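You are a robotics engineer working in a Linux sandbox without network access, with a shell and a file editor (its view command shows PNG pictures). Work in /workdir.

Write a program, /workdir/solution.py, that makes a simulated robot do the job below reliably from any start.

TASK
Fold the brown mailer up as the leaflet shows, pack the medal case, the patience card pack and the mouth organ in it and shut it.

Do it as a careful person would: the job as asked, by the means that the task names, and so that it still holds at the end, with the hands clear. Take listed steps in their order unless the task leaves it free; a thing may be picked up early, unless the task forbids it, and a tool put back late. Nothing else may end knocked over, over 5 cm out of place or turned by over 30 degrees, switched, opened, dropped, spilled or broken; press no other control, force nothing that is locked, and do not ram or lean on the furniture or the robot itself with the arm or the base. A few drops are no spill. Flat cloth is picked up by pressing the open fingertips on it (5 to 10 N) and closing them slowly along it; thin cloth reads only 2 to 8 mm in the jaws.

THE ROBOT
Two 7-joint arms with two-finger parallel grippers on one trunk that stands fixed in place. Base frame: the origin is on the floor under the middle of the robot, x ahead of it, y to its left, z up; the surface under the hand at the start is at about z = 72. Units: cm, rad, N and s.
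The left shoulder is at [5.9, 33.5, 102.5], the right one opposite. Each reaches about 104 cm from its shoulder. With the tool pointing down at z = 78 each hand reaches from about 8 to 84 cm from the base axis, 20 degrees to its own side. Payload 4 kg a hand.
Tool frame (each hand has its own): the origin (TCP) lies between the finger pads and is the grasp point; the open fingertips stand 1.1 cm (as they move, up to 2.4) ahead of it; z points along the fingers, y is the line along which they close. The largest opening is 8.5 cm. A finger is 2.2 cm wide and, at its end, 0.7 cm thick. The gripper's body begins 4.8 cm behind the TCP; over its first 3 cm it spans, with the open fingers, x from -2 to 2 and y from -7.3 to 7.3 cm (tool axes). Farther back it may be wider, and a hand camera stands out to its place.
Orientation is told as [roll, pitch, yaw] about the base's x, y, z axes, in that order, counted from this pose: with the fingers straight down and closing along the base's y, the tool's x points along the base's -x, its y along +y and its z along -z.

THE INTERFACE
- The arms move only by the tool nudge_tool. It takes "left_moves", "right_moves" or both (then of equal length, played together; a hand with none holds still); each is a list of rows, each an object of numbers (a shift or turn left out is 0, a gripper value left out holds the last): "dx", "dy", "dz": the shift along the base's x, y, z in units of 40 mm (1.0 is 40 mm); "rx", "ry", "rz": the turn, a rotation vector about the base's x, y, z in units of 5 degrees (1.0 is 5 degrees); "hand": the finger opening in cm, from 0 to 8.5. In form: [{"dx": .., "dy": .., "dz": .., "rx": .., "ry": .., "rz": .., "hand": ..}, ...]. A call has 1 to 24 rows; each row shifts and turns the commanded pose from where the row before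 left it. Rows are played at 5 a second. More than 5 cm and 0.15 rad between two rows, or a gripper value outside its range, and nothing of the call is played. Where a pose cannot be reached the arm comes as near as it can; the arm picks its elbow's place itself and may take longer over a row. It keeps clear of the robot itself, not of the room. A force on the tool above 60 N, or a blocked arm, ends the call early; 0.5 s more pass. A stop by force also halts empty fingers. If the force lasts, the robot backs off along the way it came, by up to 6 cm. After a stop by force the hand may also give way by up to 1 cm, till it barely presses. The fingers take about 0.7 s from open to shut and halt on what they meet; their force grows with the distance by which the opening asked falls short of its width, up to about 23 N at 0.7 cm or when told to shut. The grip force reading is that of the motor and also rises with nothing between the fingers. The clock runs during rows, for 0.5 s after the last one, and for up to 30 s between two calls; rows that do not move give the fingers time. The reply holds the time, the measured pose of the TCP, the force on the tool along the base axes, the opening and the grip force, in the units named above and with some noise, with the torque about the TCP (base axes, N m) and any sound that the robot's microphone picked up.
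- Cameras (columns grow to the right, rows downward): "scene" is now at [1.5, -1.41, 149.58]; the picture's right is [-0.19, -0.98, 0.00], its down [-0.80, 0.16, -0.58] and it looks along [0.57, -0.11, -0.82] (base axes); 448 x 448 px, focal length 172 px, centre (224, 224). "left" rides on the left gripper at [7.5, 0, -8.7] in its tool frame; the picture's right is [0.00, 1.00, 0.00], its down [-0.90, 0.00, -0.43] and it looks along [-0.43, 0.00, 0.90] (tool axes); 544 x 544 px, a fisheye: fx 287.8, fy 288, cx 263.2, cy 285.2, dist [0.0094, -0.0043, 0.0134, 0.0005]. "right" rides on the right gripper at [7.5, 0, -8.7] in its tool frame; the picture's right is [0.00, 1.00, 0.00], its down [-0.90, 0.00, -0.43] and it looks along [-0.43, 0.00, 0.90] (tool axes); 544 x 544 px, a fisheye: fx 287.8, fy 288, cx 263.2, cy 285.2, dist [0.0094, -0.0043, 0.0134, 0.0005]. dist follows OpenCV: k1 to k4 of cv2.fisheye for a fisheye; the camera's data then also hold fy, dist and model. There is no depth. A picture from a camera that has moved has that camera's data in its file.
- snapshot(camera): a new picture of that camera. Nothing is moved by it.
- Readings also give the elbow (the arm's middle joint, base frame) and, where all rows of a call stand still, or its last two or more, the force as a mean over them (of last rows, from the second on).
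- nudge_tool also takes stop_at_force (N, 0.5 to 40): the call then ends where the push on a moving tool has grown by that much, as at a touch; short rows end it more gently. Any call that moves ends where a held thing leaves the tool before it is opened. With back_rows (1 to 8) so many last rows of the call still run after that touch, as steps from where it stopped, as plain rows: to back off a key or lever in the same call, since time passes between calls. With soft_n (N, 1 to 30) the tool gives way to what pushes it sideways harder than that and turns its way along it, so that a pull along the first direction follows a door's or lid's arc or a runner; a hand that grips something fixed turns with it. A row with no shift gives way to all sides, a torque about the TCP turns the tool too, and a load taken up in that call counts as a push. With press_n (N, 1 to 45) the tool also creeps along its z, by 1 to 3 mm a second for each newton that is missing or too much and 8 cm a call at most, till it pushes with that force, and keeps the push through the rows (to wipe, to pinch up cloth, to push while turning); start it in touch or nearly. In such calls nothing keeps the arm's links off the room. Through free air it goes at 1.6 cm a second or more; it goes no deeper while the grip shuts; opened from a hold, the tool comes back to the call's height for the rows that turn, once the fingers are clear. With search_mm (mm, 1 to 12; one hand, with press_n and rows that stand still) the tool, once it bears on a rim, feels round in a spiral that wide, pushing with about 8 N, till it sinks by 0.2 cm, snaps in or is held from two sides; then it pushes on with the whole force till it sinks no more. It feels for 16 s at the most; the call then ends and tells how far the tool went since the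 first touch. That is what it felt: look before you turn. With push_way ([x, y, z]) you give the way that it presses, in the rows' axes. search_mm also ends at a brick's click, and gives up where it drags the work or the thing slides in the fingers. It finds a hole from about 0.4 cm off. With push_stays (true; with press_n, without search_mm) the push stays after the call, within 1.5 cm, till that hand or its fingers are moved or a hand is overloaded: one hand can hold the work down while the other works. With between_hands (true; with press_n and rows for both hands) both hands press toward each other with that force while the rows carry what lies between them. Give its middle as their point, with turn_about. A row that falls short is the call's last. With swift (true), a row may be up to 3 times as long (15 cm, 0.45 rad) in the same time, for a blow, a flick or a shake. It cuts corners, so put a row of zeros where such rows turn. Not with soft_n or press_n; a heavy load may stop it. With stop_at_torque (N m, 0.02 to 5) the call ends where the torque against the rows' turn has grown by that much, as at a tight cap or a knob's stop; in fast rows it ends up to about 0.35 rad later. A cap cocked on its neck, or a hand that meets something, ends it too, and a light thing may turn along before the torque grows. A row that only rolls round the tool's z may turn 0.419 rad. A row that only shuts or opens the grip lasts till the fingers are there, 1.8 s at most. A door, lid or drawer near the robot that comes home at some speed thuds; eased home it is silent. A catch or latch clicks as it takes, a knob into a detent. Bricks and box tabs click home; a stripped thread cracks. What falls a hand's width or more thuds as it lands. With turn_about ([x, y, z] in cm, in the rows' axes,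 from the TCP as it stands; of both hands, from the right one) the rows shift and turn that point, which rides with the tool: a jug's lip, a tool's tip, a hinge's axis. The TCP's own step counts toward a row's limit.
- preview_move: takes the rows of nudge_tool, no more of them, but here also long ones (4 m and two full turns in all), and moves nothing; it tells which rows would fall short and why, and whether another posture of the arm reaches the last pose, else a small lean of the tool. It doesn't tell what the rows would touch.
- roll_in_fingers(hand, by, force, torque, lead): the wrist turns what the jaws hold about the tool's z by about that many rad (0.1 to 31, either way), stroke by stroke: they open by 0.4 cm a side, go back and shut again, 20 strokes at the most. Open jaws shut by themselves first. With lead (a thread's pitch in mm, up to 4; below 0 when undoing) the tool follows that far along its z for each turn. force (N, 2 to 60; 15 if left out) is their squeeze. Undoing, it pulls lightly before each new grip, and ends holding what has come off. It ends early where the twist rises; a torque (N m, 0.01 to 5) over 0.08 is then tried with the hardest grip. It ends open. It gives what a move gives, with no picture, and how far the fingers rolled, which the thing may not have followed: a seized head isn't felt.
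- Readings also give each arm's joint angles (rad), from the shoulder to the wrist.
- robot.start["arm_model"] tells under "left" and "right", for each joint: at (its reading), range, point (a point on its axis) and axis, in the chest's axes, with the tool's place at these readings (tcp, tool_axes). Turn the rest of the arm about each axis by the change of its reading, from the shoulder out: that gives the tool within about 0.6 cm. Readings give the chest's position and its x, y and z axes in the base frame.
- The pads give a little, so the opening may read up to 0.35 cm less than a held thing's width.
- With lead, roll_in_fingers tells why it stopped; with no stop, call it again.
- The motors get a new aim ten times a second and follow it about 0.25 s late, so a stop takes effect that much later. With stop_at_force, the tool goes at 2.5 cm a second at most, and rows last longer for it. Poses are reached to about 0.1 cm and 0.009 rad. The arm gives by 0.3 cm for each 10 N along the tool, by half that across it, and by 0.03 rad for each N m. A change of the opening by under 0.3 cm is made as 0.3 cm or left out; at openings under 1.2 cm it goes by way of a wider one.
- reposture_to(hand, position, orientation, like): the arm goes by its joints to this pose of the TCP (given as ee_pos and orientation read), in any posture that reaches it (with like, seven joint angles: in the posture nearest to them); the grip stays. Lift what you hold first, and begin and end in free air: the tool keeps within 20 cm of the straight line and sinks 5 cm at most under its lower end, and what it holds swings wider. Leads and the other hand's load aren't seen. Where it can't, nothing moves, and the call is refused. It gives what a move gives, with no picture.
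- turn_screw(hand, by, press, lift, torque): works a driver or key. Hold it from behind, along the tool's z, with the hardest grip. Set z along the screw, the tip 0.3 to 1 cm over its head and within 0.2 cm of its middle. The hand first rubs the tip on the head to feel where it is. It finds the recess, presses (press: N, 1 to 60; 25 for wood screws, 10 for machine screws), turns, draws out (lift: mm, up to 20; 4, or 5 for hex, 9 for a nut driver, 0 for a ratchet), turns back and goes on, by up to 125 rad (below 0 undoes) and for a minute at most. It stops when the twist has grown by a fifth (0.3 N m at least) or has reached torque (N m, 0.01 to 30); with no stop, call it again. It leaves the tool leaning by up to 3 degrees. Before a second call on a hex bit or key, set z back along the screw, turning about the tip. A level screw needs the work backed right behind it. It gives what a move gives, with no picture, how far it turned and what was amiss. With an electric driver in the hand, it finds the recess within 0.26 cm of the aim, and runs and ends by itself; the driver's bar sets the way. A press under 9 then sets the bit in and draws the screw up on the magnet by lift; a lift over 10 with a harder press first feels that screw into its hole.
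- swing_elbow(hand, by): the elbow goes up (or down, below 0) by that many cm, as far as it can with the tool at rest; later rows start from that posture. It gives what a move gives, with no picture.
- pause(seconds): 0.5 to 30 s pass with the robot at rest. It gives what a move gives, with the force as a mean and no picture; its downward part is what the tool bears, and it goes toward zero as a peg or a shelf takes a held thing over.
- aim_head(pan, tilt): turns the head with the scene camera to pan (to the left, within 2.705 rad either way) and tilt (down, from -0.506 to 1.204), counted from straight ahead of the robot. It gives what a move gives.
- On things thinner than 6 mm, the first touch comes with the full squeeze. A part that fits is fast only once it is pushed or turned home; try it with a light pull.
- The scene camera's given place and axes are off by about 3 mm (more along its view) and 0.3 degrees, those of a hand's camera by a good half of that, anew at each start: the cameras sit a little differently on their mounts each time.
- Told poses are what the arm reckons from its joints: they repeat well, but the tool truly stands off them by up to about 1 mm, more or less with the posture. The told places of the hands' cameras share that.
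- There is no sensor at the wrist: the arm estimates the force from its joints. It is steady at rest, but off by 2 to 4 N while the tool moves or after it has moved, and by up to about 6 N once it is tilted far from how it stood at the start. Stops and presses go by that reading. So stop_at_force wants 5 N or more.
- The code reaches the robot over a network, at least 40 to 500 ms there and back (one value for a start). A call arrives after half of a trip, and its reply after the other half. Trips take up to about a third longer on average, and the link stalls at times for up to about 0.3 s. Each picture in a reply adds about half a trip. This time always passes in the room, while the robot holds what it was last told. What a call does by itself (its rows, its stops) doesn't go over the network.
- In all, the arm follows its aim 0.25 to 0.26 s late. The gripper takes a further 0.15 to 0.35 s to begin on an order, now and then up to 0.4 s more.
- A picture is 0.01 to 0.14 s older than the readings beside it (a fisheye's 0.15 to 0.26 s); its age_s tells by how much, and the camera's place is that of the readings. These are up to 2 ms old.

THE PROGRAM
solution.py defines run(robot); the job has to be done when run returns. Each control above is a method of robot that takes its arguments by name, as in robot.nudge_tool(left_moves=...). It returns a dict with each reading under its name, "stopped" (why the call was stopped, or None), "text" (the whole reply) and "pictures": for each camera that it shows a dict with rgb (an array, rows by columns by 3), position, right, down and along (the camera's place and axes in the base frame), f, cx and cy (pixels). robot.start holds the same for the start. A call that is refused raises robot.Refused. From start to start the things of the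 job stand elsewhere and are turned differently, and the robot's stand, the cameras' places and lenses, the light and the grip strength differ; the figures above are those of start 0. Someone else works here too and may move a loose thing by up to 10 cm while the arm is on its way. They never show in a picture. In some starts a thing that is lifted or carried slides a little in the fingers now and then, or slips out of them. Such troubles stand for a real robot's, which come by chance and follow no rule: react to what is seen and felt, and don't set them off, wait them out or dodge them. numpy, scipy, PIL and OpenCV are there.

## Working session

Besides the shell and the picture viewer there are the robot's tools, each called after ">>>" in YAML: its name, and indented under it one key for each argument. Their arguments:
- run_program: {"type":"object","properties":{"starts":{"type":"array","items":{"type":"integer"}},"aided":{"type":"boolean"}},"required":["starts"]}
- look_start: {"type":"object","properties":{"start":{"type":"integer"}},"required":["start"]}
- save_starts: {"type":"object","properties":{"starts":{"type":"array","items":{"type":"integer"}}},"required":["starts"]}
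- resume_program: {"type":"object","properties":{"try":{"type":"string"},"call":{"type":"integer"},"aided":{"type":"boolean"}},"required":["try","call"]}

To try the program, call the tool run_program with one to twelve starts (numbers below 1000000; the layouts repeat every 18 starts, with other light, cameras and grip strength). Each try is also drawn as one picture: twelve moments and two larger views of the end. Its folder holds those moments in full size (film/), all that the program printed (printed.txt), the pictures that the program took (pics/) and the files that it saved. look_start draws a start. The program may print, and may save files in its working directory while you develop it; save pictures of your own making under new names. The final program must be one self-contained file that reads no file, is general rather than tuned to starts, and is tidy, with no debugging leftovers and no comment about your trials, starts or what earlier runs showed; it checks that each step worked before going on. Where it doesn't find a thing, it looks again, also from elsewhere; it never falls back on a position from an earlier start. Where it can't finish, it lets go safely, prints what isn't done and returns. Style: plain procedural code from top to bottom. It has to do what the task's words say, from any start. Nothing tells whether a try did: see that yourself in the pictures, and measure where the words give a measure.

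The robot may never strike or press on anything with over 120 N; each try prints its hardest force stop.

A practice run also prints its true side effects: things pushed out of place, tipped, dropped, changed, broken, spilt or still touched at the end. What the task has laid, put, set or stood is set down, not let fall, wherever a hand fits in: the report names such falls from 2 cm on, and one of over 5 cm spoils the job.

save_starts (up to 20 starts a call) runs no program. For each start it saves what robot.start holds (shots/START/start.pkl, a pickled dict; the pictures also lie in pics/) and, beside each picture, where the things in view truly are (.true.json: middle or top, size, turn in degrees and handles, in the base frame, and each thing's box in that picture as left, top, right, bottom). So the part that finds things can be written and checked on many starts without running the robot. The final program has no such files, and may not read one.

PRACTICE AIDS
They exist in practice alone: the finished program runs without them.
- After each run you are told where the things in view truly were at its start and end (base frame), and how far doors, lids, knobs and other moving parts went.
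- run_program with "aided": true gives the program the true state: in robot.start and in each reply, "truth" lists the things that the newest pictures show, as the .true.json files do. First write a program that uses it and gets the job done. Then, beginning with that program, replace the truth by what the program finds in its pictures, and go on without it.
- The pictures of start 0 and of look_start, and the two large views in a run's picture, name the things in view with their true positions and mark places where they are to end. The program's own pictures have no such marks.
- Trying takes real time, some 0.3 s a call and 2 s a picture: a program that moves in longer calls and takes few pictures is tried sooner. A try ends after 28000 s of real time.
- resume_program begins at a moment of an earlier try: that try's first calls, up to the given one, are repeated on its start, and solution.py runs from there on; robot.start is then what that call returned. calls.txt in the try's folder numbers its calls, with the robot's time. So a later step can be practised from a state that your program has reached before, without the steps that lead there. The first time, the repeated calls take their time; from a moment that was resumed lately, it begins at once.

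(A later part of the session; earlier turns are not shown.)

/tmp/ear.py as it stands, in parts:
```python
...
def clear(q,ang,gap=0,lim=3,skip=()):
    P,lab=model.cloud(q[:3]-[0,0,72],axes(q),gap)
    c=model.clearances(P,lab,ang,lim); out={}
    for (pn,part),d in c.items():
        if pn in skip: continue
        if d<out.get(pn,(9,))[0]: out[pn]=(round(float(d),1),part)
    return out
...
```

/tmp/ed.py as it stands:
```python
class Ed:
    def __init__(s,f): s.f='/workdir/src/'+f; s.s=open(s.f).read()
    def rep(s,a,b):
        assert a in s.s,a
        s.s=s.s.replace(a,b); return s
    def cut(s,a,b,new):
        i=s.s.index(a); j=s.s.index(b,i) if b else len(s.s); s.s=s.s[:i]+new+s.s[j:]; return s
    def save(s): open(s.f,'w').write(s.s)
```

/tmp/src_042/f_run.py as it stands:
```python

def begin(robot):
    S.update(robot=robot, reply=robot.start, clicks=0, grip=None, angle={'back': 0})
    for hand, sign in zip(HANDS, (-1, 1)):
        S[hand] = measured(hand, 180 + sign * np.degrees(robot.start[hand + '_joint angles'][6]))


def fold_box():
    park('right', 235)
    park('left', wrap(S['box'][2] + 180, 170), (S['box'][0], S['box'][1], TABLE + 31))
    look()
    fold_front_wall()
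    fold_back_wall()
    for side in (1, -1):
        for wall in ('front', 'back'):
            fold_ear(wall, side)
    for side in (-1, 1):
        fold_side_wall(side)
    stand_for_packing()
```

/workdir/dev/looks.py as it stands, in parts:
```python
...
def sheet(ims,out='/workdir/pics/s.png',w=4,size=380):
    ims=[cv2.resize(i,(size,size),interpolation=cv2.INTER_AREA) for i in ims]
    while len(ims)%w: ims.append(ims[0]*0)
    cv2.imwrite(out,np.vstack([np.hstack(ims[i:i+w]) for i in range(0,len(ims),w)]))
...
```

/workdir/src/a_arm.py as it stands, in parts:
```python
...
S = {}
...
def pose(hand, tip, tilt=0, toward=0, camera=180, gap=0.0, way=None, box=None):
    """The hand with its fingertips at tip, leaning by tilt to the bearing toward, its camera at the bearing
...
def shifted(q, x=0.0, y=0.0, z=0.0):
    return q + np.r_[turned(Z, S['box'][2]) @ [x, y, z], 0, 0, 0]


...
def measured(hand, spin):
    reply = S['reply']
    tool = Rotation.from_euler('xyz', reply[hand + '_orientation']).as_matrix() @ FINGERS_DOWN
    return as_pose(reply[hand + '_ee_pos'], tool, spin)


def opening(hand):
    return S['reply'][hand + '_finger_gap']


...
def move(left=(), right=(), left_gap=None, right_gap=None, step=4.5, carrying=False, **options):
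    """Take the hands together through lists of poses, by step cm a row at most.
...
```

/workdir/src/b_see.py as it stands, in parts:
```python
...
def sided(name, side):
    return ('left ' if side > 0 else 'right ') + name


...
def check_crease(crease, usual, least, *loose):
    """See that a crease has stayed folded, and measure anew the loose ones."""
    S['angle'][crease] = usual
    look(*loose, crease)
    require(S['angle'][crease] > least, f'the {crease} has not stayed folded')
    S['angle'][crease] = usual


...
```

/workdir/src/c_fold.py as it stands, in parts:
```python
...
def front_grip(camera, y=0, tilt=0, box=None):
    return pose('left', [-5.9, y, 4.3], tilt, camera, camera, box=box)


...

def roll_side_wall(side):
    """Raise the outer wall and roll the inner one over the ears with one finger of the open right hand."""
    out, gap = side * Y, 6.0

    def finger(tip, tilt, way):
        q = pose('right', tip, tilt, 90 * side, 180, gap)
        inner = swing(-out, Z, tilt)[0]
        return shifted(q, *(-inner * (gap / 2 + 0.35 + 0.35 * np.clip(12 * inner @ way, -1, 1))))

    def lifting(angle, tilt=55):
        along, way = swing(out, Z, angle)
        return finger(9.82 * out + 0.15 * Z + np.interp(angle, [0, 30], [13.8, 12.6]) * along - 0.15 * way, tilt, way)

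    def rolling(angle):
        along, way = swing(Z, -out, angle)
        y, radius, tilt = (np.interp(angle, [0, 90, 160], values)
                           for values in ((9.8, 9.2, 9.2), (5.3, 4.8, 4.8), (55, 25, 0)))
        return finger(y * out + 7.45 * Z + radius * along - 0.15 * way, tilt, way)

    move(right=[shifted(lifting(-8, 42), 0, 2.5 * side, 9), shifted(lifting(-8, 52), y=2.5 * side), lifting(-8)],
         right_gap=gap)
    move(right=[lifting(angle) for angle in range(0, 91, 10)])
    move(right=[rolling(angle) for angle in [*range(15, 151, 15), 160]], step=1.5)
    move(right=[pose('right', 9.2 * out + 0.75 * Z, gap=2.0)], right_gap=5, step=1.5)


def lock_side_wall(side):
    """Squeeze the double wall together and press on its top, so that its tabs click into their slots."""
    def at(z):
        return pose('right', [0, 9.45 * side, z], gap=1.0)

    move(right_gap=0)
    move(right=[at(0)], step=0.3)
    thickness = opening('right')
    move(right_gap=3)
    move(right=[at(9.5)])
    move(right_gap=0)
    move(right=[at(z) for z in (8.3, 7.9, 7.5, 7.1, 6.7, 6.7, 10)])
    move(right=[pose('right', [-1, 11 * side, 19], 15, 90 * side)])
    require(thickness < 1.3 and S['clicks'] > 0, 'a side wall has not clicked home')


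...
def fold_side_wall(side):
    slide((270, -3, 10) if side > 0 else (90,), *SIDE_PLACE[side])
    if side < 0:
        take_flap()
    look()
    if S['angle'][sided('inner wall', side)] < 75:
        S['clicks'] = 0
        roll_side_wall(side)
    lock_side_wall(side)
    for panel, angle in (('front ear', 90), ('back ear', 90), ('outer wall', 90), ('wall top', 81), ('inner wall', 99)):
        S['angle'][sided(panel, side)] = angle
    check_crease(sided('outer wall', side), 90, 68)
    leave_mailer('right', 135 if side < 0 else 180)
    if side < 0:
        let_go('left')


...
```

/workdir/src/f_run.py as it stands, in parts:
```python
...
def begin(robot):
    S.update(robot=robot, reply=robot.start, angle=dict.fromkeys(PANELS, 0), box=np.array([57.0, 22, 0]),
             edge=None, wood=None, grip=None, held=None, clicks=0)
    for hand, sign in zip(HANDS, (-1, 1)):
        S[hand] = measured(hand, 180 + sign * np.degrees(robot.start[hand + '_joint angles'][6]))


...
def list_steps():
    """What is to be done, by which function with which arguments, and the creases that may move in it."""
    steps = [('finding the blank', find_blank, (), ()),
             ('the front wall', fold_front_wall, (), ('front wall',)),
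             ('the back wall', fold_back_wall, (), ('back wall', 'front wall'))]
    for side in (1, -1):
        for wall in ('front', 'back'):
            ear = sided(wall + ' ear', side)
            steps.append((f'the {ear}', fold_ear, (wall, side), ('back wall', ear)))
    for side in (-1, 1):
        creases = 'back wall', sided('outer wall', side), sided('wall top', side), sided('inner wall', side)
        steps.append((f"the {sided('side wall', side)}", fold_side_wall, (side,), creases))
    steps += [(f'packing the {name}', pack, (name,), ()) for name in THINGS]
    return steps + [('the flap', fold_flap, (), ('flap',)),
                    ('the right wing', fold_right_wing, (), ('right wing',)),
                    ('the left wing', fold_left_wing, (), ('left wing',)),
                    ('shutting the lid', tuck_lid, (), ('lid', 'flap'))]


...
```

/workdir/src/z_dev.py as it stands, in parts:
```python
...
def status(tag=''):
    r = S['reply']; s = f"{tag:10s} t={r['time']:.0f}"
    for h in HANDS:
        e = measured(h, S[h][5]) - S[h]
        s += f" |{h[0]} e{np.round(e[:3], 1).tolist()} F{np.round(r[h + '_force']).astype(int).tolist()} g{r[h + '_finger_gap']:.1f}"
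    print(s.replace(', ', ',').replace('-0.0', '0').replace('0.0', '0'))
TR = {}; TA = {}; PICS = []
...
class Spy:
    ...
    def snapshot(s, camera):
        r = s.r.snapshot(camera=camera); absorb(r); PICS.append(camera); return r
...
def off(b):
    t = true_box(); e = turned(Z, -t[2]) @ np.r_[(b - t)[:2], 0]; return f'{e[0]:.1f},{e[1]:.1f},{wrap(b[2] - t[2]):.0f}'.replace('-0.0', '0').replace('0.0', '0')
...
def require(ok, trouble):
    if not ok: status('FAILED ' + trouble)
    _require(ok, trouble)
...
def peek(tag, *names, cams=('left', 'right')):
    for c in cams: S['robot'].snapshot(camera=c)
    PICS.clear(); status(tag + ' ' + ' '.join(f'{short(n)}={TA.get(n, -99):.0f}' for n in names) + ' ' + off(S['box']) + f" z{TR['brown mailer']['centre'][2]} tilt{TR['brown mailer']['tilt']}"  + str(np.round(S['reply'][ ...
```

```bash
cd /workdir; cat > /tmp/body_side.txt <<'E'
begin(robot)
side = 1
S['edge'] = 39.8; S['box'] = np.array([53.8, 28.05, 135.]); S['grip'] = (270, -3, 10)
S['left'] = measured('left', front_grip(270, -3, 10)[5]); S['right'] = measured('right', 135)
N = ('back wall', 'front wall') + tuple(sided(n, side) for n in ('back ear', 'front ear', 'outer wall', 'wall top', 'inner wall'))
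peek('start', *N)
_move = move
def mv(*a, **k):
    r = _move(*a, **k); peek('m', *N, cams=('right',)); return r
globals()['move'] = mv
S['clicks'] = 0
roll_side_wall(side)
lock_side_wall(side)
E
./mk < /tmp/body_side.txt
```

```text
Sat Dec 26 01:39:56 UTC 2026
```

>>> resume_program:
  try: "049_start1"
  call: 147
  aided: true

```text
start 1: the program ran to its end; ended at 413 s after 24 calls; force stops 0; side effects: post box front is still touched; picture: runs/052_start1/film.png
truly, at the start (base frame, cm): brown mailer middle [60.1, 22.2, 72.1], turned -80.0 degrees; medal case middle [70.7, -26.1, 74.0], turned -113.0 degrees; brown mailer inside top [60.5, 22.2, 72.3], turned -80.0 degrees; patience card pack middle [61.6, -22.4, 74.0], turned -127.0 degrees; mouth organ middle [53.4, -17.6, 74.1], turned -111.0 degrees; brown mailer front wall middle [50.7, 20.5, 72.1], turned to 0.0 degrees (shut 90.0, open 0.0); yellow job board middle [61.8, -21.9, 72.6], turned -117.0 degrees; brown mailer left front ear middle [48.7, 32.5, 72.1], turned to -0.0 degrees (shut 90.0, open 0.0); brown mailer right front ear middle [52.9, 8.6, 72.1], turned to -0.0 degrees (shut 90.0, open 0.0); brown mailer left outer wall middle [57.7, 35.5, 72.1], turned to -0.0 degrees (shut 90.0, open 0.0); brown mailer right outer wall middle [62.4, 8.9, 72.1], turned to -0.0 degrees (shut 90.0, open 0.0); brown mailer left wall top middle [57.0, 39.4, 72.1], turned to 0.0 degrees (shut 90.0, open 0.0); brown mailer back wall middle [69.5, 23.9, 72.1], turned to -0.0 degrees (shut 90.0, open 0.0); brown mailer right wall top middle [63.1, 5.0, 72.1], turned to 0.0 degrees (shut 90.0, open 0.0); brown mailer left inner wall middle [56.3, 43.3, 72.1], turned to 0.0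 degrees (shut 90.0, open 0.0); brown mailer left back ear middle [67.2, 35.8, 72.1], turned to 0.0 degrees (shut 90.0, open 0.0)
truly, at the end (base frame, cm): brown mailer middle [53.8, 28.0, 72.2], turned 45.0 degrees; medal case middle [70.7, -26.1, 74.0], turned -113.0 degrees; brown mailer inside top [53.5, 28.2, 72.3], turned 45.0 degrees; patience card pack middle [61.6, -22.4, 74.0], turned -127.0 degrees; mouth organ middle [53.4, -17.6, 74.1], turned -111.0 degrees; brown mailer front wall middle [57.9, 23.8, 75.8], turned to 90.2 degrees (shut 90.0, open 0.0); brown mailer right front ear middle [62.8, 32.4, 75.7], turned to 89.5 degrees (shut 90.0, open 0.0); brown mailer right wall top middle [60.5, 34.7, 79.5], turned to 80.9 degrees (shut 90.0, open 0.0); brown mailer right inner wall middle [60.2, 34.4, 76.0], turned to 98.5 degrees (shut 90.0, open 0.0); brown mailer right outer wall middle [60.7, 34.9, 75.9], turned to 89.7 degrees (shut 90.0, open 0.0); brown mailer left lid wing middle [41.4, 24.1, 85.2], turned to -1.1 degrees (shut 90.0, open 0.0); brown mailer back wall middle [49.5, 32.2, 75.8], turned to 89.1 degrees (shut 90.0, open 0.0); brown mailer tuck flap middle [49.5, 32.2, 94.2], turned to 0.8 degrees (shut 90.0, open 0.0); brown mailer left front ear middle [49.4, 18.9, 75.7], turned to 89.5 degrees (shut 90.0, open 0.0); brown mailer lid middle [49.5, 32.2, 85.2], turned to 0.5 degrees (shut 90.0, open 0.0); brown mailer left wall top middle [47.0, 21.2, 79.5], turned to 81.1 degrees (shut 90.0, open 0.0)
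truly, parts that move: brown mailer front wall turns from 90 (shut) to 0 (open) degrees: 0 at the start, 0 to 92.6 on the way, 90.2 at the end; brown mailer left front ear turns from 90 (shut) to 0 (open) degrees: -0 at the start, -0 to 89.7 on the way, 89.5 at the end; brown mailer right front ear turns from 90 (shut) to 0 (open) degrees: -0 at the start, -9.7 to 151.2 on the way, 89.5 at the end; brown mailer left outer wall turns from 90 (shut) to 0 (open) degrees: -0 at the start, -7.6 to 90.1 on the way, 89.7 at the end; brown mailer right outer wall turns from 90 (shut) to 0 (open) degrees: -0 at the start, -0 to 90.2 on the way, 89.7 at the end; brown mailer left wall top turns from 90 (shut) to 0 (open) degrees: 0 at the start, 0 to 98.5 on the way, 81.1 at the end; brown mailer back wall turns from 90 (shut) to 0 (open) degrees: -0 at the start, -0 to 108.6 on the way, 89.1 at the end; brown mailer right wall top turns from 90 (shut) to 0 (open) degrees: 0 at the start, 0 to 80.9 on the way, 80.9 at the end
```

```bash
cd /workdir; cat runs/052*/log.txt | sed 's/\[[-0-9., ]*\] t=/ t=/' | cut -c1-200
```

```text
start BW=88 FW=90 LBE=81 LFE=84 LOW=-99 LWT=-99 LIW=-99 0,0,0 z72.2 tilt0 t=388 |l e[0,0,0] F[1,0,1] g0.3 |r e[0,0,0] F[0,2,0] g0
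m BW=88 FW=90 LBE=81 LFE=84 LOW=0 LWT=1 LIW=1 0,0,0 z72.2 tilt0 t=393 |l e[0,0,0] F[1,-1,0] g0.3 |r e[0,0,-0.1] F[0,3,0] g6.0
m BW=88 FW=90 LBE=89 LFE=89 LOW=85 LWT=7 LIW=6 0,0,0 z72.2 tilt0 t=396 |l e[0,0,0] F[0,1,0] g0.3 |r e[0,0,0] F[-1,2,1] g6.0
m BW=88 FW=90 LBE=90 LFE=90 LOW=90 LWT=98 LIW=57 0,-0.2,0 z72.2 tilt0 t=399 |l e[-0.1,-0.1,0] F[-2,-2,6] g0.3 |r e[0.1,0,0.1] F[2,2,2] g6.1
m BW=88 FW=90 LBE=90 LFE=90 LOW=89 LWT=98 LIW=61 0,0,0 z72.2 tilt0 t=400 |l e[0,0,0] F[-1,0,3] g0.3 |r e[-0.1,0,-0.1] F[1,2,1] g5.0
m BW=87 FW=90 LBE=90 LFE=90 LOW=90 LWT=72 LIW=108 0,0.2,0 z72.2 tilt0 t=402 |l e[0.1,0.2,0.1] F[3,2,2] g0.3 |r e[-0.1,-0.1,0.2] F[-2,0,4] g0.9
m BW=87 FW=90 LBE=90 LFE=90 LOW=90 LWT=72 LIW=108 0,0.2,0 z72.2 tilt1 t=403 |l e[0.1,0.2,0.1] F[3,2,2] g0.3 |r e[0,0.1,0.9] F[-3,0,13] g0.9
m BW=88 FW=90 LBE=90 LFE=90 LOW=90 LWT=76 LIW=103 0,-0.2,0 z72.2 tilt0 t=405 |l e[-0.1,0,0] F[0,0,2] g0.3 |r e[-0.1,0,0.9] F[-1,2,0] g3.0
m BW=88 FW=90 LBE=90 LFE=90 LOW=90 LWT=77 LIW=102 0,0,0 z72.2 tilt0 t=407 |l e[-0.1,0,0] F[0,0,2] g0.3 |r e[0.1,0,0] F[-1,2,-1] g3.0
m BW=88 FW=90 LBE=90 LFE=90 LOW=90 LWT=77 LIW=102 0,0,0 z72.2 tilt0 t=408 |l e[0,0,0] F[1,0,2] g0.3 |r e[0,0,0] F[0,2,-1] g0
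NOTE mv ['heard: click, click']
m BW=88 FW=90 LBE=90 LFE=90 LOW=90 LWT=81 LIW=98 0,0,0 z72.2 tilt0 t=411 |l e[0,0,0] F[1,0,1] g0.3 |r e[-0.1,0,-0.2] F[0,2,-1] g0
m BW=89 FW=90 LBE=90 LFE=90 LOW=90 LWT=81 LIW=98 0,0,0 z72.2 tilt0 t=412 |l e[0,0,0] F[1,0,2] g0.3 |r e[0,-0.1,0] F[1,1,0] g0
edge 39.8 cpu 1
```

```bash
cd /workdir; python3 - <<'E'
import sys; sys.path.insert(0,'/tmp')
from ed import Ed
e=Ed('c_fold.py')
e.cut('def roll_side_wall','    out, gap','''def roll_side_wall(side):
    """Raise the outer wall and roll the inner one over the ears with one finger of the open right hand.
    A wall that is curled already is pushed upright with the other finger."""
''')
e.cut("    move(right=[shifted(lifting(-8, 42)","    move(right=[pose('right', 9.2","""    if S['angle'][sided('outer wall', side)] < 45:
        move(right=[shifted(lifting(-8, 42), 0, 2.5 * side, 9), shifted(lifting(-8, 52), y=2.5 * side), lifting(-8)],
             right_gap=gap)
        move(right=[lifting(angle) for angle in range(0, 91, 10)])
        first = [rolling(angle) for angle in range(15, 76, 15)]
    else:
        first = [finger(6.3 * out + 9.8 * Z, 55, -Z)]
        move(right=[shifted(first[0], 0, 8 * side, 8), shifted(first[0], y=8 * side)], right_gap=gap)
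    move(right=first + [rolling(angle) for angle in (90, 105, 120, 135, 150, 160)], step=1.5)
""")
e.rep("""    require(thickness < 1.3 and S['clicks'] > 0, 'a side wall has not clicked home')
""","""    require(thickness > 0.5, 'a side wall has not come up')
    for panel, angle in (('front ear', 90), ('back ear', 90), ('outer wall', 90), ('wall top', 81), ('inner wall', 99)):
        S['angle'][sided(panel, side)] = angle
    require(thickness < 1.3 and S['clicks'] > 0, 'a side wall has not clicked home')
""")
e.cut("    if S['angle'][sided('inner wall', side)] < 75:","    check_crease(sided('outer","""    if S['angle'][sided('outer wall', side)] < 45:
        S['clicks'] = 0
    roll_side_wall(side)
    lock_side_wall(side)
""").save()
e=Ed('f_run.py')
e.rep("""        creases = 'back wall', sided('outer wall', side), sided('wall top', side), sided('inner wall', side)
        steps.append((f"the {sided('side wall', side)}", fold_side_wall, (side,), creases))
""","""        steps.append((f"the {sided('side wall', side)}", fold_side_wall, (side,), ('back wall',)))
""").save()
E
sed -i "s/^S\['clicks'\] = 0/S['clicks'] = 0; S['angle']['left outer wall'] = 90; move(right=[np.array([40, -8, TABLE + 26, 0, 0, 135.])])/" /tmp/body_side.txt; ./mk < /tmp/body_side.txt
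```

```text
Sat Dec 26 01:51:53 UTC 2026
```

>>> resume_program:
  try: "049_start1"
  call: 158
  aided: true

```text
start 1: the program ran to its end; ended at 435 s after 24 calls; force stops 0; side effects: post box front is still touched; picture: runs/053_start1/film.png
truly, at the start (base frame, cm): brown mailer middle [60.1, 22.2, 72.1], turned -80.0 degrees; medal case middle [70.7, -26.1, 74.0], turned -113.0 degrees; brown mailer inside top [60.5, 22.2, 72.3], turned -80.0 degrees; patience card pack middle [61.6, -22.4, 74.0], turned -127.0 degrees; mouth organ middle [53.4, -17.6, 74.1], turned -111.0 degrees; brown mailer front wall middle [50.7, 20.5, 72.1], turned to 0.0 degrees (shut 90.0, open 0.0); yellow job board middle [61.8, -21.9, 72.6], turned -117.0 degrees; brown mailer left front ear middle [48.7, 32.5, 72.1], turned to -0.0 degrees (shut 90.0, open 0.0); brown mailer right front ear middle [52.9, 8.6, 72.1], turned to -0.0 degrees (shut 90.0, open 0.0); brown mailer left outer wall middle [57.7, 35.5, 72.1], turned to -0.0 degrees (shut 90.0, open 0.0); brown mailer right outer wall middle [62.4, 8.9, 72.1], turned to -0.0 degrees (shut 90.0, open 0.0); brown mailer left wall top middle [57.0, 39.4, 72.1], turned to 0.0 degrees (shut 90.0, open 0.0); brown mailer back wall middle [69.5, 23.9, 72.1], turned to -0.0 degrees (shut 90.0, open 0.0); brown mailer right wall top middle [63.1, 5.0, 72.1], turned to 0.0 degrees (shut 90.0, open 0.0); brown mailer left inner wall middle [56.3, 43.3, 72.1], turned to 0.0 degrees (shut 90.0, open 0.0); brown mailer left back ear middle [67.2, 35.8, 72.1], turned to 0.0 degrees (shut 90.0, open 0.0)
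truly, at the end (base frame, cm): brown mailer middle [53.8, 28.0, 72.2], turned 45.0 degrees; medal case middle [70.7, -26.1, 74.0], turned -113.0 degrees; brown mailer inside top [53.5, 28.2, 72.3], turned 45.0 degrees; patience card pack middle [61.6, -22.4, 74.0], turned -127.0 degrees; mouth organ middle [53.4, -17.6, 74.1], turned -111.0 degrees; brown mailer front wall middle [57.9, 23.8, 75.8], turned to 90.2 degrees (shut 90.0, open 0.0); brown mailer right front ear middle [62.8, 32.4, 75.7], turned to 89.5 degrees (shut 90.0, open 0.0); brown mailer right wall top middle [60.5, 34.7, 79.5], turned to 80.9 degrees (shut 90.0, open 0.0); brown mailer right inner wall middle [60.2, 34.4, 76.0], turned to 98.4 degrees (shut 90.0, open 0.0); brown mailer right outer wall middle [60.7, 34.9, 75.8], turned to 89.7 degrees (shut 90.0, open 0.0); brown mailer left lid wing middle [41.2, 24.3, 85.2], turned to -1.0 degrees (shut 90.0, open 0.0); brown mailer right back ear middle [58.1, 37.1, 75.8], turned to 89.5 degrees (shut 90.0, open 0.0); brown mailer back wall middle [49.5, 32.2, 75.8], turned to 87.9 degrees (shut 90.0, open 0.0); brown mailer left front ear middle [49.3, 18.8, 75.7], turned to 87.0 degrees (shut 90.0, open 0.0); brown mailer tuck flap middle [49.2, 32.5, 94.2], turned to 0.8 degrees (shut 90.0, open 0.0); brown mailer left inner wall middle [46.1, 20.2, 79.5], turned to 66.5 degrees (shut 90.0, open 0.0)
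truly, parts that move: brown mailer front wall turns from 90 (shut) to 0 (open) degrees: 0 at the start, 0 to 90.4 on the way, 90.2 at the end; brown mailer left front ear turns from 90 (shut) to 0 (open) degrees: -0 at the start, -0 to 89.6 on the way, 87 at the end; brown mailer right front ear turns from 90 (shut) to 0 (open) degrees: -0 at the start, -0 to 89.5 on the way, 89.5 at the end; brown mailer left outer wall turns from 90 (shut) to 0 (open) degrees: -0 at the start, -0 to 90.1 on the way, 51 at the end; brown mailer right outer wall turns from 90 (shut) to 0 (open) degrees: -0 at the start, -0 to 89.7 on the way, 89.7 at the end; brown mailer left wall top turns from 90 (shut) to 0 (open) degrees: 0 at the start, 0 to 98.6 on the way, 45.8 at the end; brown mailer back wall turns from 90 (shut) to 0 (open) degrees: -0 at the start, -0 to 88 on the way, 87.9 at the end; brown mailer right wall top turns from 90 (shut) to 0 (open) degrees: 0 at the start, 0 to 80.9 on the way, 80.9 at the end
```

```bash
cd /workdir; cat runs/053*/log.txt | sed 's/\[[-0-9., ]*\] t=/ t=/' | cut -c1-200
```

```text
start BW=88 FW=90 LBE=-99 LFE=90 LOW=-99 LWT=69 LIW=-99 0.1,-0.1,0 z72.2 tilt0 t=410 |l e[0,0,0] F[0,1,1] g0.3 |r e[0,0,0] F[-1,2,0] g0
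m BW=88 FW=90 LBE=-99 LFE=90 LOW=-99 LWT=69 LIW=109 0.1,-0.1,0 z72.2 tilt0 t=413 |l e[0,0,0] F[0,0,2] g0.3 |r e[0,0.1,0] F[1,1,0] g0
m BW=88 FW=90 LBE=90 LFE=90 LOW=90 LWT=69 LIW=109 0.1,-0.1,0 z72.2 tilt0 t=417 |l e[0,0,0] F[1,-1,3] g0.3 |r e[0,0,-0.1] F[0,3,2] g6.0
m BW=88 FW=90 LBE=89 LFE=89 LOW=85 LWT=15 LIW=116 0.2,-0.7,-1 z72.1 tilt0 t=421 |l e[-0.4,-0.4,0] F[-7,-4,4] g0.3 |r e[0.9,0.6,1.3] F[10,10,7] g6.3
m BW=88 FW=90 LBE=89 LFE=90 LOW=89 LWT=64 LIW=94 0,-0.2,0 z72.2 tilt0 t=423 |l e[0,0,0] F[0,-2,2] g0.3 |r e[-0.1,0,-0.1] F[1,1,0] g5.0
m BW=88 FW=90 LBE=90 LFE=90 LOW=90 LWT=69 LIW=111 0.1,0.2,0 z72.2 tilt0 t=425 |l e[0.1,0.1,0.1] F[3,2,1] g0.3 |r e[-0.2,-0.1,-0.1] F[-2,-1,0] g0.9
m BW=88 FW=90 LBE=90 LFE=90 LOW=90 LWT=69 LIW=111 0.1,0.2,0 z72.2 tilt0 t=426 |l e[0.1,0.1,0.1] F[3,2,2] g0.3 |r e[0,0.1,0.6] F[-1,-1,8] g0.9
m BW=88 FW=90 LBE=90 LFE=90 LOW=90 LWT=69 LIW=110 0.1,-0.1,0 z72.2 tilt0 t=428 |l e[0,0,0] F[0,-1,2] g0.3 |r e[-0.1,0,0.6] F[0,1,1] g3.0
m BW=88 FW=90 LBE=90 LFE=90 LOW=90 LWT=69 LIW=110 0,0,0 z72.2 tilt0 t=430 |l e[0,0,0] F[0,0,1] g0.3 |r e[-0.1,0,-0.1] F[-1,1,-1] g3.0
m BW=88 FW=90 LBE=90 LFE=90 LOW=90 LWT=69 LIW=110 0,0,0 z72.2 tilt0 t=431 |l e[0,0,0] F[1,0,1] g0.3 |r e[-0.1,0,0] F[-1,1,-1] g0
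m BW=88 FW=90 LBE=85 LFE=87 LOW=51 LWT=46 LIW=67 0.1,-0.1,0 z72.2 tilt0 t=434 |l e[0,0,0] F[0,0,2] g0.3 |r e[-0.1,0,-0.1] F[1,0,-2] g0
m BW=88 FW=90 LBE=85 LFE=87 LOW=51 LWT=46 LIW=66 0,0,0 z72.2 tilt0 t=435 |l e[0,0,0] F[1,1,1] g0.3 |r e[-0.1,-0.1,-0.2] F[-1,2,-1] g0
FAILED a side wall has not clicked home t=435 |l e[0,0,0] F[1,1,1] g0.3 |r e[-0.1,-0.1,-0.2] F[-1,2,-1] g0
Traceback (most recent call last):
  File "solution.py", line 1207, in run
    try: main(Spy(robot))
         ~~~~^^^^^^^^^^^^
  File "solution.py", line 1226, in main
    lock_side_wall(side)
    ~~~~~~~~~~~~~~^^^^^^
  File "solution.py", line 783, in lock_side_wall
    require(thickness < 1.3 and S['clicks'] > 0, 'a side wall has not clicked home')
    ~~~~~~~^^^^^^^^^^^^^^^^^^^^^^^^^^^^^^^^^^^^^^^^^^^^^^^^^^^^^^^^^^^^^^^^^^^^^^^^^
  File "solution.py", line 1203, in require
    _require(ok, trouble)
    ~~~~~~~~^^^^^^^^^^^^^
  File "solution.py", line 31, in require
    raise Stuck(trouble)
<run_path>.Stuck: a side wall has not clicked home

edge 39.8 cpu 1
```

```bash
cd /workdir; cat > /tmp/body_side2.txt <<'E'
begin(robot)
side = 1
S['edge'] = 39.8; S['box'] = np.array([53.8, 28.0, 135.]); S['grip'] = (270, -3, 10)
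S['left'] = measured('left', front_grip(270, -3, 10)[5]); S['right'] = measured('right', 135)
N = tuple(sided(n, side) for n in ('outer wall', 'wall top', 'inner wall', 'back ear', 'front ear'))
def pk(tag):
    for c in ('right',): r = S['robot'].snapshot(camera=c)
    PICS.clear(); seen = {t['name'].replace('brown mailer ', ''): t.get('now') for t in r['truth']}
    status(f"{tag} {[seen.get(n) for n in N]} {off(S['box'])} tilt {TR['brown mailer']['tilt']}")
def at(z, y=9.45): return pose('right', [0, y, z], gap=1.0)
move(right=[at(12)]); pk('above')
for z in (8.3, 8.0, 7.8, 7.6, 7.4, 7.2, 7.0, 6.7, 6.4, 8.5):
    move(right=[at(z)]); pk(f'z{z}')
E
./mk < /tmp/body_side2.txt
```

```text
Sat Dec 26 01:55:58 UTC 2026
```

>>> resume_program:
  try: "049_start1"
  call: 158
  aided: true

```text
start 1: the program ran to its end; ended at 422 s after 22 calls; force stops 0; side effects: post box front is still touched; picture: runs/054_start1/film.png
truly, at the start (base frame, cm): brown mailer middle [60.1, 22.2, 72.1], turned -80.0 degrees; medal case middle [70.7, -26.1, 74.0], turned -113.0 degrees; brown mailer inside top [60.5, 22.2, 72.3], turned -80.0 degrees; patience card pack middle [61.6, -22.4, 74.0], turned -127.0 degrees; mouth organ middle [53.4, -17.6, 74.1], turned -111.0 degrees; brown mailer front wall middle [50.7, 20.5, 72.1], turned to 0.0 degrees (shut 90.0, open 0.0); yellow job board middle [61.8, -21.9, 72.6], turned -117.0 degrees; brown mailer left front ear middle [48.7, 32.5, 72.1], turned to -0.0 degrees (shut 90.0, open 0.0); brown mailer right front ear middle [52.9, 8.6, 72.1], turned to -0.0 degrees (shut 90.0, open 0.0); brown mailer left outer wall middle [57.7, 35.5, 72.1], turned to -0.0 degrees (shut 90.0, open 0.0);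 brown mailer right outer wall middle [62.4, 8.9, 72.1], turned to -0.0 degrees (shut 90.0, open 0.0); brown mailer left wall top middle [57.0, 39.4, 72.1], turned to 0.0 degrees (shut 90.0, open 0.0); brown mailer back wall middle [69.5, 23.9, 72.1], turned to -0.0 degrees (shut 90.0, open 0.0); brown mailer right wall top middle [63.1, 5.0, 72.1], turned to 0.0 degrees (shut 90.0, open 0.0); brown mailer left inner wall middle [56.3, 43.3, 72.1], turned to 0.0 degrees (shut 90.0, open 0.0); brown mailer left back ear middle [67.2, 35.8, 72.1], turned to 0.0 degrees (shut 90.0, open 0.0)
truly, at the end (base frame, cm): brown mailer middle [53.8, 27.9, 72.2], turned 45.0 degrees; medal case middle [70.7, -26.1, 74.0], turned -113.0 degrees; brown mailer inside top [53.5, 28.2, 72.3], turned 45.0 degrees; patience card pack middle [61.6, -22.4, 74.0], turned -127.0 degrees; mouth organ middle [53.4, -17.6, 74.1], turned -111.0 degrees; brown mailer left wall top middle [47.1, 21.2, 79.6], turned to 69.5 degrees (shut 90.0, open 0.0); brown mailer front wall middle [58.0, 23.8, 75.8], turned to 90.2 degrees (shut 90.0, open 0.0); brown mailer left inner wall middle [47.4, 21.5, 76.1], turned to 109.0 degrees (shut 90.0, open 0.0); brown mailer left lid wing middle [41.2, 24.4, 85.2], turned to -1.0 degrees (shut 90.0, open 0.0); brown mailer left outer wall middle [46.9, 21.0, 75.8], turned to 89.9 degrees (shut 90.0, open 0.0); brown mailer right front ear middle [62.8, 32.4, 75.7], turned to 89.5 degrees (shut 90.0, open 0.0); brown mailer left front ear middle [49.4, 18.9, 75.7], turned to 89.6 degrees (shut 90.0, open 0.0); brown mailer right wall top middle [60.5, 34.7, 79.5], turned to 80.9 degrees (shut 90.0, open 0.0); brown mailer right inner wall middle [60.2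, 34.4, 76.0], turned to 98.5 degrees (shut 90.0, open 0.0); brown mailer right outer wall middle [60.7, 34.9, 75.8], turned to 89.7 degrees (shut 90.0, open 0.0); brown mailer lid middle [49.2, 32.4, 85.2], turned to 0.6 degrees (shut 90.0, open 0.0)
truly, parts that move: brown mailer front wall turns from 90 (shut) to 0 (open) degrees: 0 at the start, 0 to 90.3 on the way, 90.2 at the end; brown mailer left front ear turns from 90 (shut) to 0 (open) degrees: -0 at the start, -0 to 90 on the way, 89.6 at the end; brown mailer right front ear turns from 90 (shut) to 0 (open) degrees: -0 at the start, -0 to 89.5 on the way, 89.5 at the end; brown mailer left outer wall turns from 90 (shut) to 0 (open) degrees: -0 at the start, -0 to 90.3 on the way, 89.9 at the end; brown mailer right outer wall turns from 90 (shut) to 0 (open) degrees: -0 at the start, -0 to 89.7 on the way, 89.7 at the end; brown mailer left wall top turns from 90 (shut) to 0 (open) degrees: 0 at the start, 0 to 69.5 on the way, 69.5 at the end; brown mailer back wall turns from 90 (shut) to 0 (open) degrees: -0 at the start, -0 to 87.5 on the way, 87.5 at the end; brown mailer right wall top turns from 90 (shut) to 0 (open) degrees: 0 at the start, 0 to 80.9 on the way, 80.9 at the end
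```

```bash
cd /workdir; cat runs/054*/log.txt | cut -c1-200; ls runs/054*/pics | tail -14 | tr '\n' ' '
```

```text
above [89.9,69.4,109.3,None,89.6] 0,0,0 tilt 0 t=411 |l e[0,0,0] F[0,2,2] g0.3 |r e[-0.1,0.1,0] F[0,1,0] g0
z8.3 [89.9,69.4,109.3,None,89.6] 0.1,-0.1,0 tilt 0 t=412 |l e[0,0,0] F[-1,1,1] g0.3 |r e[0,0.1,0] F[1,2,-1] g0
z8.0 [89.9,69.4,109.3,None,89.6] 0,0,0 tilt 0 t=413 |l e[0,0,0] F[2,1,1] g0.3 |r e[0,0,-0.1] F[0,2,0] g0
z7.8 [89.9,69.4,109.3,None,89.6] 0,0,0 tilt 0 t=414 |l e[0,0,0] F[-1,-1,3] g0.3 |r e[-0.1,0.1,-0.1] F[0,2,0] g0
z7.6 [89.9,69.4,109.2,None,89.6] 0.1,-0.1,0 tilt 0 t=416 |l e[0,0,0] F[0,0,3] g0.3 |r e[0,0.1,0.1] F[0,2,2] g0
z7.4 [89.9,69.4,109.2,None,89.6] 0.1,-0.1,0 tilt 0 t=416 |l e[0,0,0] F[0,-1,2] g0.3 |r e[0,0.1,0.3] F[-1,1,4] g0
z7.2 [90.1,69.2,109.4,None,89.7] 0.1,-0.1,0 tilt 0 t=418 |l e[0,0,0] F[0,0,2] g0.3 |r e[0,0.1,0.5] F[-1,0,7] g0
z7.0 [90.2,69.2,109.4,None,89.8] 0.1,-0.1,0 tilt 0 t=419 |l e[0,0,0] F[1,0,2] g0.3 |r e[0,0.1,0.7] F[-2,0,10] g0
z6.7 [90.3,69.1,109.5,None,90] 0.1,-0.1,0 tilt 0 t=420 |l e[0,0,0] F[1,0,2] g0.3 |r e[0,0.1,1.0] F[-3,-1,13] g0
z6.4 [90.3,69.1,109.4,None,90] 0,0,0 tilt 0 t=421 |l e[0,0,0] F[2,0,2] g0.3 |r e[0,0.1,1.3] F[-4,-3,18] g0
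z8.5 [89.9,69.5,109.0,None,89.6] 0.1,-0.1,0 tilt 0 t=422 |l e[0,0,0] F[-1,-1,3] g0.3 |r e[0,0,-0.1] F[-1,2,0] g0
edge 39.8 cpu 1
205_right.json 205_right.png 207_right.json 207_right.png 209_right.json 209_right.png 211_right.json 211_right.png 213_right.json 213_right.png 215_right.json 215_right.png 217_right.json 217_right.png 
```

```bash
cd /workdir; head -10 /tmp/body_side2.txt | sed '/^def at/d' > /tmp/h.txt; cat /tmp/h.txt - <<'E' | ./mk
def at(z, y=9.45): return pose('right', [0, y, z], gap=1.0)
move(right=[at(12)]); move(right=[at(12), at(1.3)], right_gap=3.5); pk('astride')
for off_ in (0.3, 0.7):
    move(right_gap=0); pk('squeeze')
    move(right=[at(1.3, 9.45 + off_)]); pk('shift')
    move(right=[at(1.3, 9.45 + off_ + 0.25)], right_gap=1.5); pk('ease')
    move(right=[at(0.45, 9.45 + off_ + 0.25)], step=0.3); pk('drag')
    move(right=[at(0.45)], right_gap=3); pk('open')
    move(right=[at(1.3)])
move(right=[at(9.5)]); move(right_gap=0)
move(right=[at(z) for z in (8.3, 7.9, 7.5, 7.1, 6.7, 6.7, 10)]); pk('press')
E
```

```text
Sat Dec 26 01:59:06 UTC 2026
```

>>> resume_program:
  try: "049_start1"
  call: 158
  aided: true

```text
start 1: the program ran to its end; ended at 434 s after 29 calls; force stops 0; side effects: post box front is still touched; picture: runs/055_start1/film.png
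truly, at the start (base frame, cm): brown mailer middle [60.1, 22.2, 72.1], turned -80.0 degrees; medal case middle [70.7, -26.1, 74.0], turned -113.0 degrees; brown mailer inside top [60.5, 22.2, 72.3], turned -80.0 degrees; patience card pack middle [61.6, -22.4, 74.0], turned -127.0 degrees; mouth organ middle [53.4, -17.6, 74.1], turned -111.0 degrees; brown mailer front wall middle [50.7, 20.5, 72.1], turned to 0.0 degrees (shut 90.0, open 0.0); yellow job board middle [61.8, -21.9, 72.6], turned -117.0 degrees; brown mailer left front ear middle [48.7, 32.5, 72.1], turned to -0.0 degrees (shut 90.0, open 0.0); brown mailer right front ear middle [52.9, 8.6, 72.1], turned to -0.0 degrees (shut 90.0, open 0.0); brown mailer left outer wall middle [57.7, 35.5, 72.1], turned to -0.0 degrees (shut 90.0, open 0.0); brown mailer right outer wall middle [62.4, 8.9, 72.1], turned to -0.0 degrees (shut 90.0, open 0.0); brown mailer left wall top middle [57.0, 39.4, 72.1], turned to 0.0 degrees (shut 90.0, open 0.0); brown mailer back wall middle [69.5, 23.9, 72.1], turned to -0.0 degrees (shut 90.0, open 0.0); brown mailer right wall top middle [63.1, 5.0, 72.1], turned to 0.0 degrees (shut 90.0, open 0.0); brown mailer left inner wall middle [56.3, 43.3, 72.1], turned to 0.0 degrees (shut 90.0, open 0.0); brown mailer left back ear middle [67.2, 35.8, 72.1], turned to 0.0 degrees (shut 90.0, open 0.0)
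truly, at the end (base frame, cm): brown mailer middle [53.8, 27.9, 72.2], turned 45.0 degrees; medal case middle [70.7, -26.1, 74.0], turned -113.0 degrees; brown mailer inside top [53.5, 28.2, 72.3], turned 45.0 degrees; patience card pack middle [61.6, -22.4, 74.0], turned -127.0 degrees; mouth organ middle [53.4, -17.6, 74.1], turned -111.0 degrees; brown mailer front wall middle [58.0, 23.8, 75.8], turned to 90.2 degrees (shut 90.0, open 0.0); brown mailer left wall top middle [47.1, 21.2, 79.5], turned to 81.5 degrees (shut 90.0, open 0.0); brown mailer left lid wing middle [41.4, 24.1, 85.2], turned to -1.0 degrees (shut 90.0, open 0.0); brown mailer right front ear middle [62.8, 32.4, 75.7], turned to 89.5 degrees (shut 90.0, open 0.0); brown mailer right wall top middle [60.5, 34.7, 79.5], turned to 80.9 degrees (shut 90.0, open 0.0); brown mailer left inner wall middle [47.3, 21.5, 76.0], turned to 97.8 degrees (shut 90.0, open 0.0); brown mailer right inner wall middle [60.2, 34.4, 76.0], turned to 98.5 degrees (shut 90.0, open 0.0); brown mailer left outer wall middle [46.8, 21.0, 75.8], turned to 89.7 degrees (shut 90.0, open 0.0); brown mailer right outer wall middle [60.7, 34.9, 75.8], turned to 89.7 degrees (shut 90.0, open 0.0); brown mailer left front ear middle [49.4, 18.9, 75.7], turned to 89.5 degrees (shut 90.0, open 0.0); brown mailer lid middle [49.5, 32.2, 85.2], turned to 0.6 degrees (shut 90.0, open 0.0)
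truly, parts that move: brown mailer front wall turns from 90 (shut) to 0 (open) degrees: 0 at the start, 0 to 90.3 on the way, 90.2 at the end; brown mailer left front ear turns from 90 (shut) to 0 (open) degrees: -0 at the start, -0 to 89.6 on the way, 89.5 at the end; brown mailer right front ear turns from 90 (shut) to 0 (open) degrees: -0 at the start, -0 to 89.5 on the way, 89.5 at the end; brown mailer left outer wall turns from 90 (shut) to 0 (open) degrees: -0 at the start, -0 to 90 on the way, 89.7 at the end; brown mailer right outer wall turns from 90 (shut) to 0 (open) degrees: -0 at the start, -0 to 89.7 on the way, 89.7 at the end; brown mailer left wall top turns from 90 (shut) to 0 (open) degrees: 0 at the start, 0 to 81.5 on the way, 81.5 at the end; brown mailer back wall turns from 90 (shut) to 0 (open) degrees: -0 at the start, -0 to 89.3 on the way, 89.3 at the end; brown mailer right wall top turns from 90 (shut) to 0 (open) degrees: 0 at the start, 0 to 80.9 on the way, 80.9 at the end
```

```bash
cd /workdir; cat runs/055*/log.txt | cut -c1-200
```

```text
astride [89.9,69.4,109.3,None,89.6] 0.1,-0.1,0 tilt 0 t=413 |l e[0,0,0] F[1,0,1] g0.3 |r e[0,0,0] F[0,2,0] g3.5
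squeeze [90,69.8,110.3,None,89.6] 0,0,0 tilt 0 t=415 |l e[0,0.1,0] F[3,0,1] g0.3 |r e[-0.1,0,0] F[-2,1,1] g0.9
shift [90,69.7,110.4,None,89.6] 0,-0.1,0 tilt 0 t=416 |l e[-0.1,-0.1,0] F[-1,-1,0] g0.3 |r e[0,0.1,0] F[1,2,0] g0.9
ease [89.9,73.0,107.2,None,89.6] 0,-0.1,0 tilt 0 t=417 |l e[0,0,0] F[0,-2,2] g0.3 |r e[0,0.1,0] F[2,3,0] g1.6
drag [89.8,79.4,100.9,None,89.5] 0,-0.1,0 tilt 0 t=419 |l e[0,0,0] F[-3,-2,3] g0.3 |r e[0,0.1,0] F[2,3,2] g1.6
open [89.7,79.6,99.8,None,89.5] 0,-0.1,0 tilt 0 t=420 |l e[0,0,0] F[0,-1,0] g0.3 |r e[0,0,0] F[0,1,0] g3.0
squeeze [90,79.6,100.7,None,89.6] 0.1,0.1,0 tilt 0 t=423 |l e[0.1,0.1,0] F[3,1,2] g0.3 |r e[0,0,0] F[-2,0,0] g0.9
shift [89.8,79.3,101.0,None,89.5] 0.1,-0.4,0 tilt 0 t=424 |l e[-0.2,-0.3,0] F[-3,-1,3] g0.3 |r e[0.2,0.1,0.1] F[4,4,0] g0.9
ease [89.8,79.3,100.9,None,89.5] 0,-0.3,0 tilt 0 t=425 |l e[-0.1,-0.1,0] F[-3,-2,2] g0.3 |r e[0.2,0.1,0] F[3,3,-1] g1.6
NOTE main ['heard: click, click']
drag [89.7,80.8,99.5,None,89.5] 0,-0.3,0 tilt 0 t=427 |l e[-0.1,-0.1,0] F[-3,-1,2] g0.3 |r e[0.2,0.2,0.3] F[3,4,3] g1.6
open [89.7,81.3,98.0,None,89.5] 0,0,0 tilt 0 t=428 |l e[0,0,0] F[0,0,2] g0.3 |r e[-0.1,0,0] F[0,1,0] g3.0
press [89.7,81.5,97.8,None,89.5] 0.1,-0.1,0 tilt 0 t=434 |l e[0,0,0] F[1,1,2] g0.3 |r e[-0.1,0.1,-0.1] F[1,0,-2] g0
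edge 39.8 cpu 1
```

```bash
cd /workdir; ls runs/053*/pics/*.png | tail -13 | tr '\n' ' '; python3 - <<'E'
import sys,glob,cv2; sys.path.insert(0,'dev')
from looks import sheet
f=sorted(glob.glob('runs/053*/pics/*right.png'))[-12:]
sheet([cv2.imread(f[i]) for i in (2,3,4,10)],w=4,size=440)
E
```

```text
runs/053_start1/pics/195_left.png runs/053_start1/pics/196_right.png runs/053_start1/pics/198_right.png runs/053_start1/pics/200_right.png runs/053_start1/pics/202_right.png runs/053_start1/pics/204_right.png runs/053_start1/pics/206_right.png runs/053_start1/pics/208_right.png runs/053_start1/pics/210_right.png runs/053_start1/pics/212_right.png runs/053_start1/pics/215_right.png runs/053_start1/pics/217_right.png runs/053_start1/pics/219_right.png 
```

View /workdir/pics/s.png

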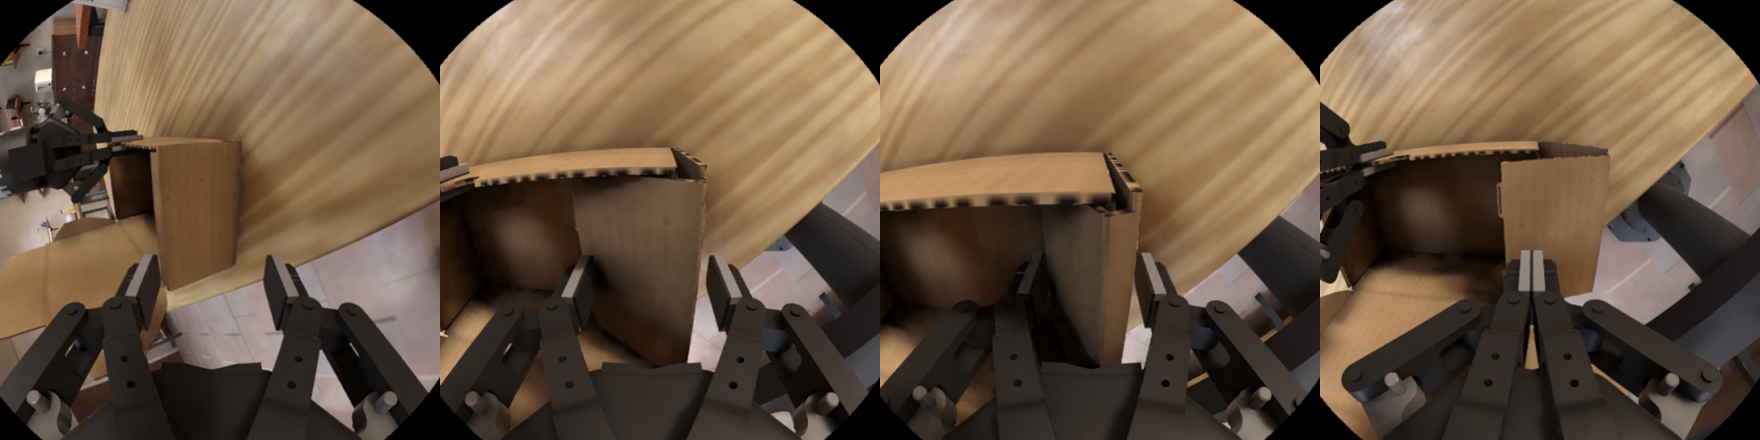

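```bash
cd /workdir; python3 - <<'E'
import sys; sys.path.insert(0,'/tmp')
from ed import Ed
e=Ed('c_fold.py')
e.rep("9.2 * out + 0.75 * Z, gap=2.0)","9.2 * out + 1.3 * Z, gap=2.0)")
e.cut('def lock_side_wall',"    move(right=[pose('right', [-1, 11",'''def lock_side_wall(side):
    """Squeeze the double wall together, stroke the inner wall down with one finger so that its tabs
    enter their slots, and press on its top so that they click home."""
    def at(z, y=9.45):
        return pose('right', [0, y * side, z], gap=1.0)

    move(right_gap=0)
    thickness = opening('right')
    move(right=[at(1.3, 10.3)], right_gap=1.5)
    move(right=[at(0.45, 10.3)], step=0.3)
    move(right=[at(0.45)], right_gap=3)
    move(right=[at(9.5)])
    move(right_gap=0)
    move(right=[at(z) for z in (8.3, 7.9, 7.5, 7.1, 6.7, 6.7, 10)])
''').save()
E
cat <<'E' | ./mk
begin(robot)
side = -1
S['edge'] = 39.8; S['box'] = np.array([54.2, 28.3, 312.]); S['grip'] = 'flap'
S['left'] = measured('left', 170); S['right'] = measured('right', 312)
N = tuple(sided(n, side) for n in ('outer wall', 'wall top', 'inner wall', 'back ear', 'front ear'))
def pk(tag):
    for c in ('right',): r = S['robot'].snapshot(camera=c)
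    PICS.clear(); seen = {t['name'].replace('brown mailer ', ''): t.get('now') for t in r['truth']}
    status(f"{tag} {[seen.get(n) for n in N]} {off(S['box'])} tilt {TR['brown mailer']['tilt']}")
_move = move
def mv(*a, **k):
    r = _move(*a, **k); pk('m'); return r
globals()['move'] = mv
roll_side_wall(side)
lock_side_wall(side)
E
```

```text
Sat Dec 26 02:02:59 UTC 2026
```

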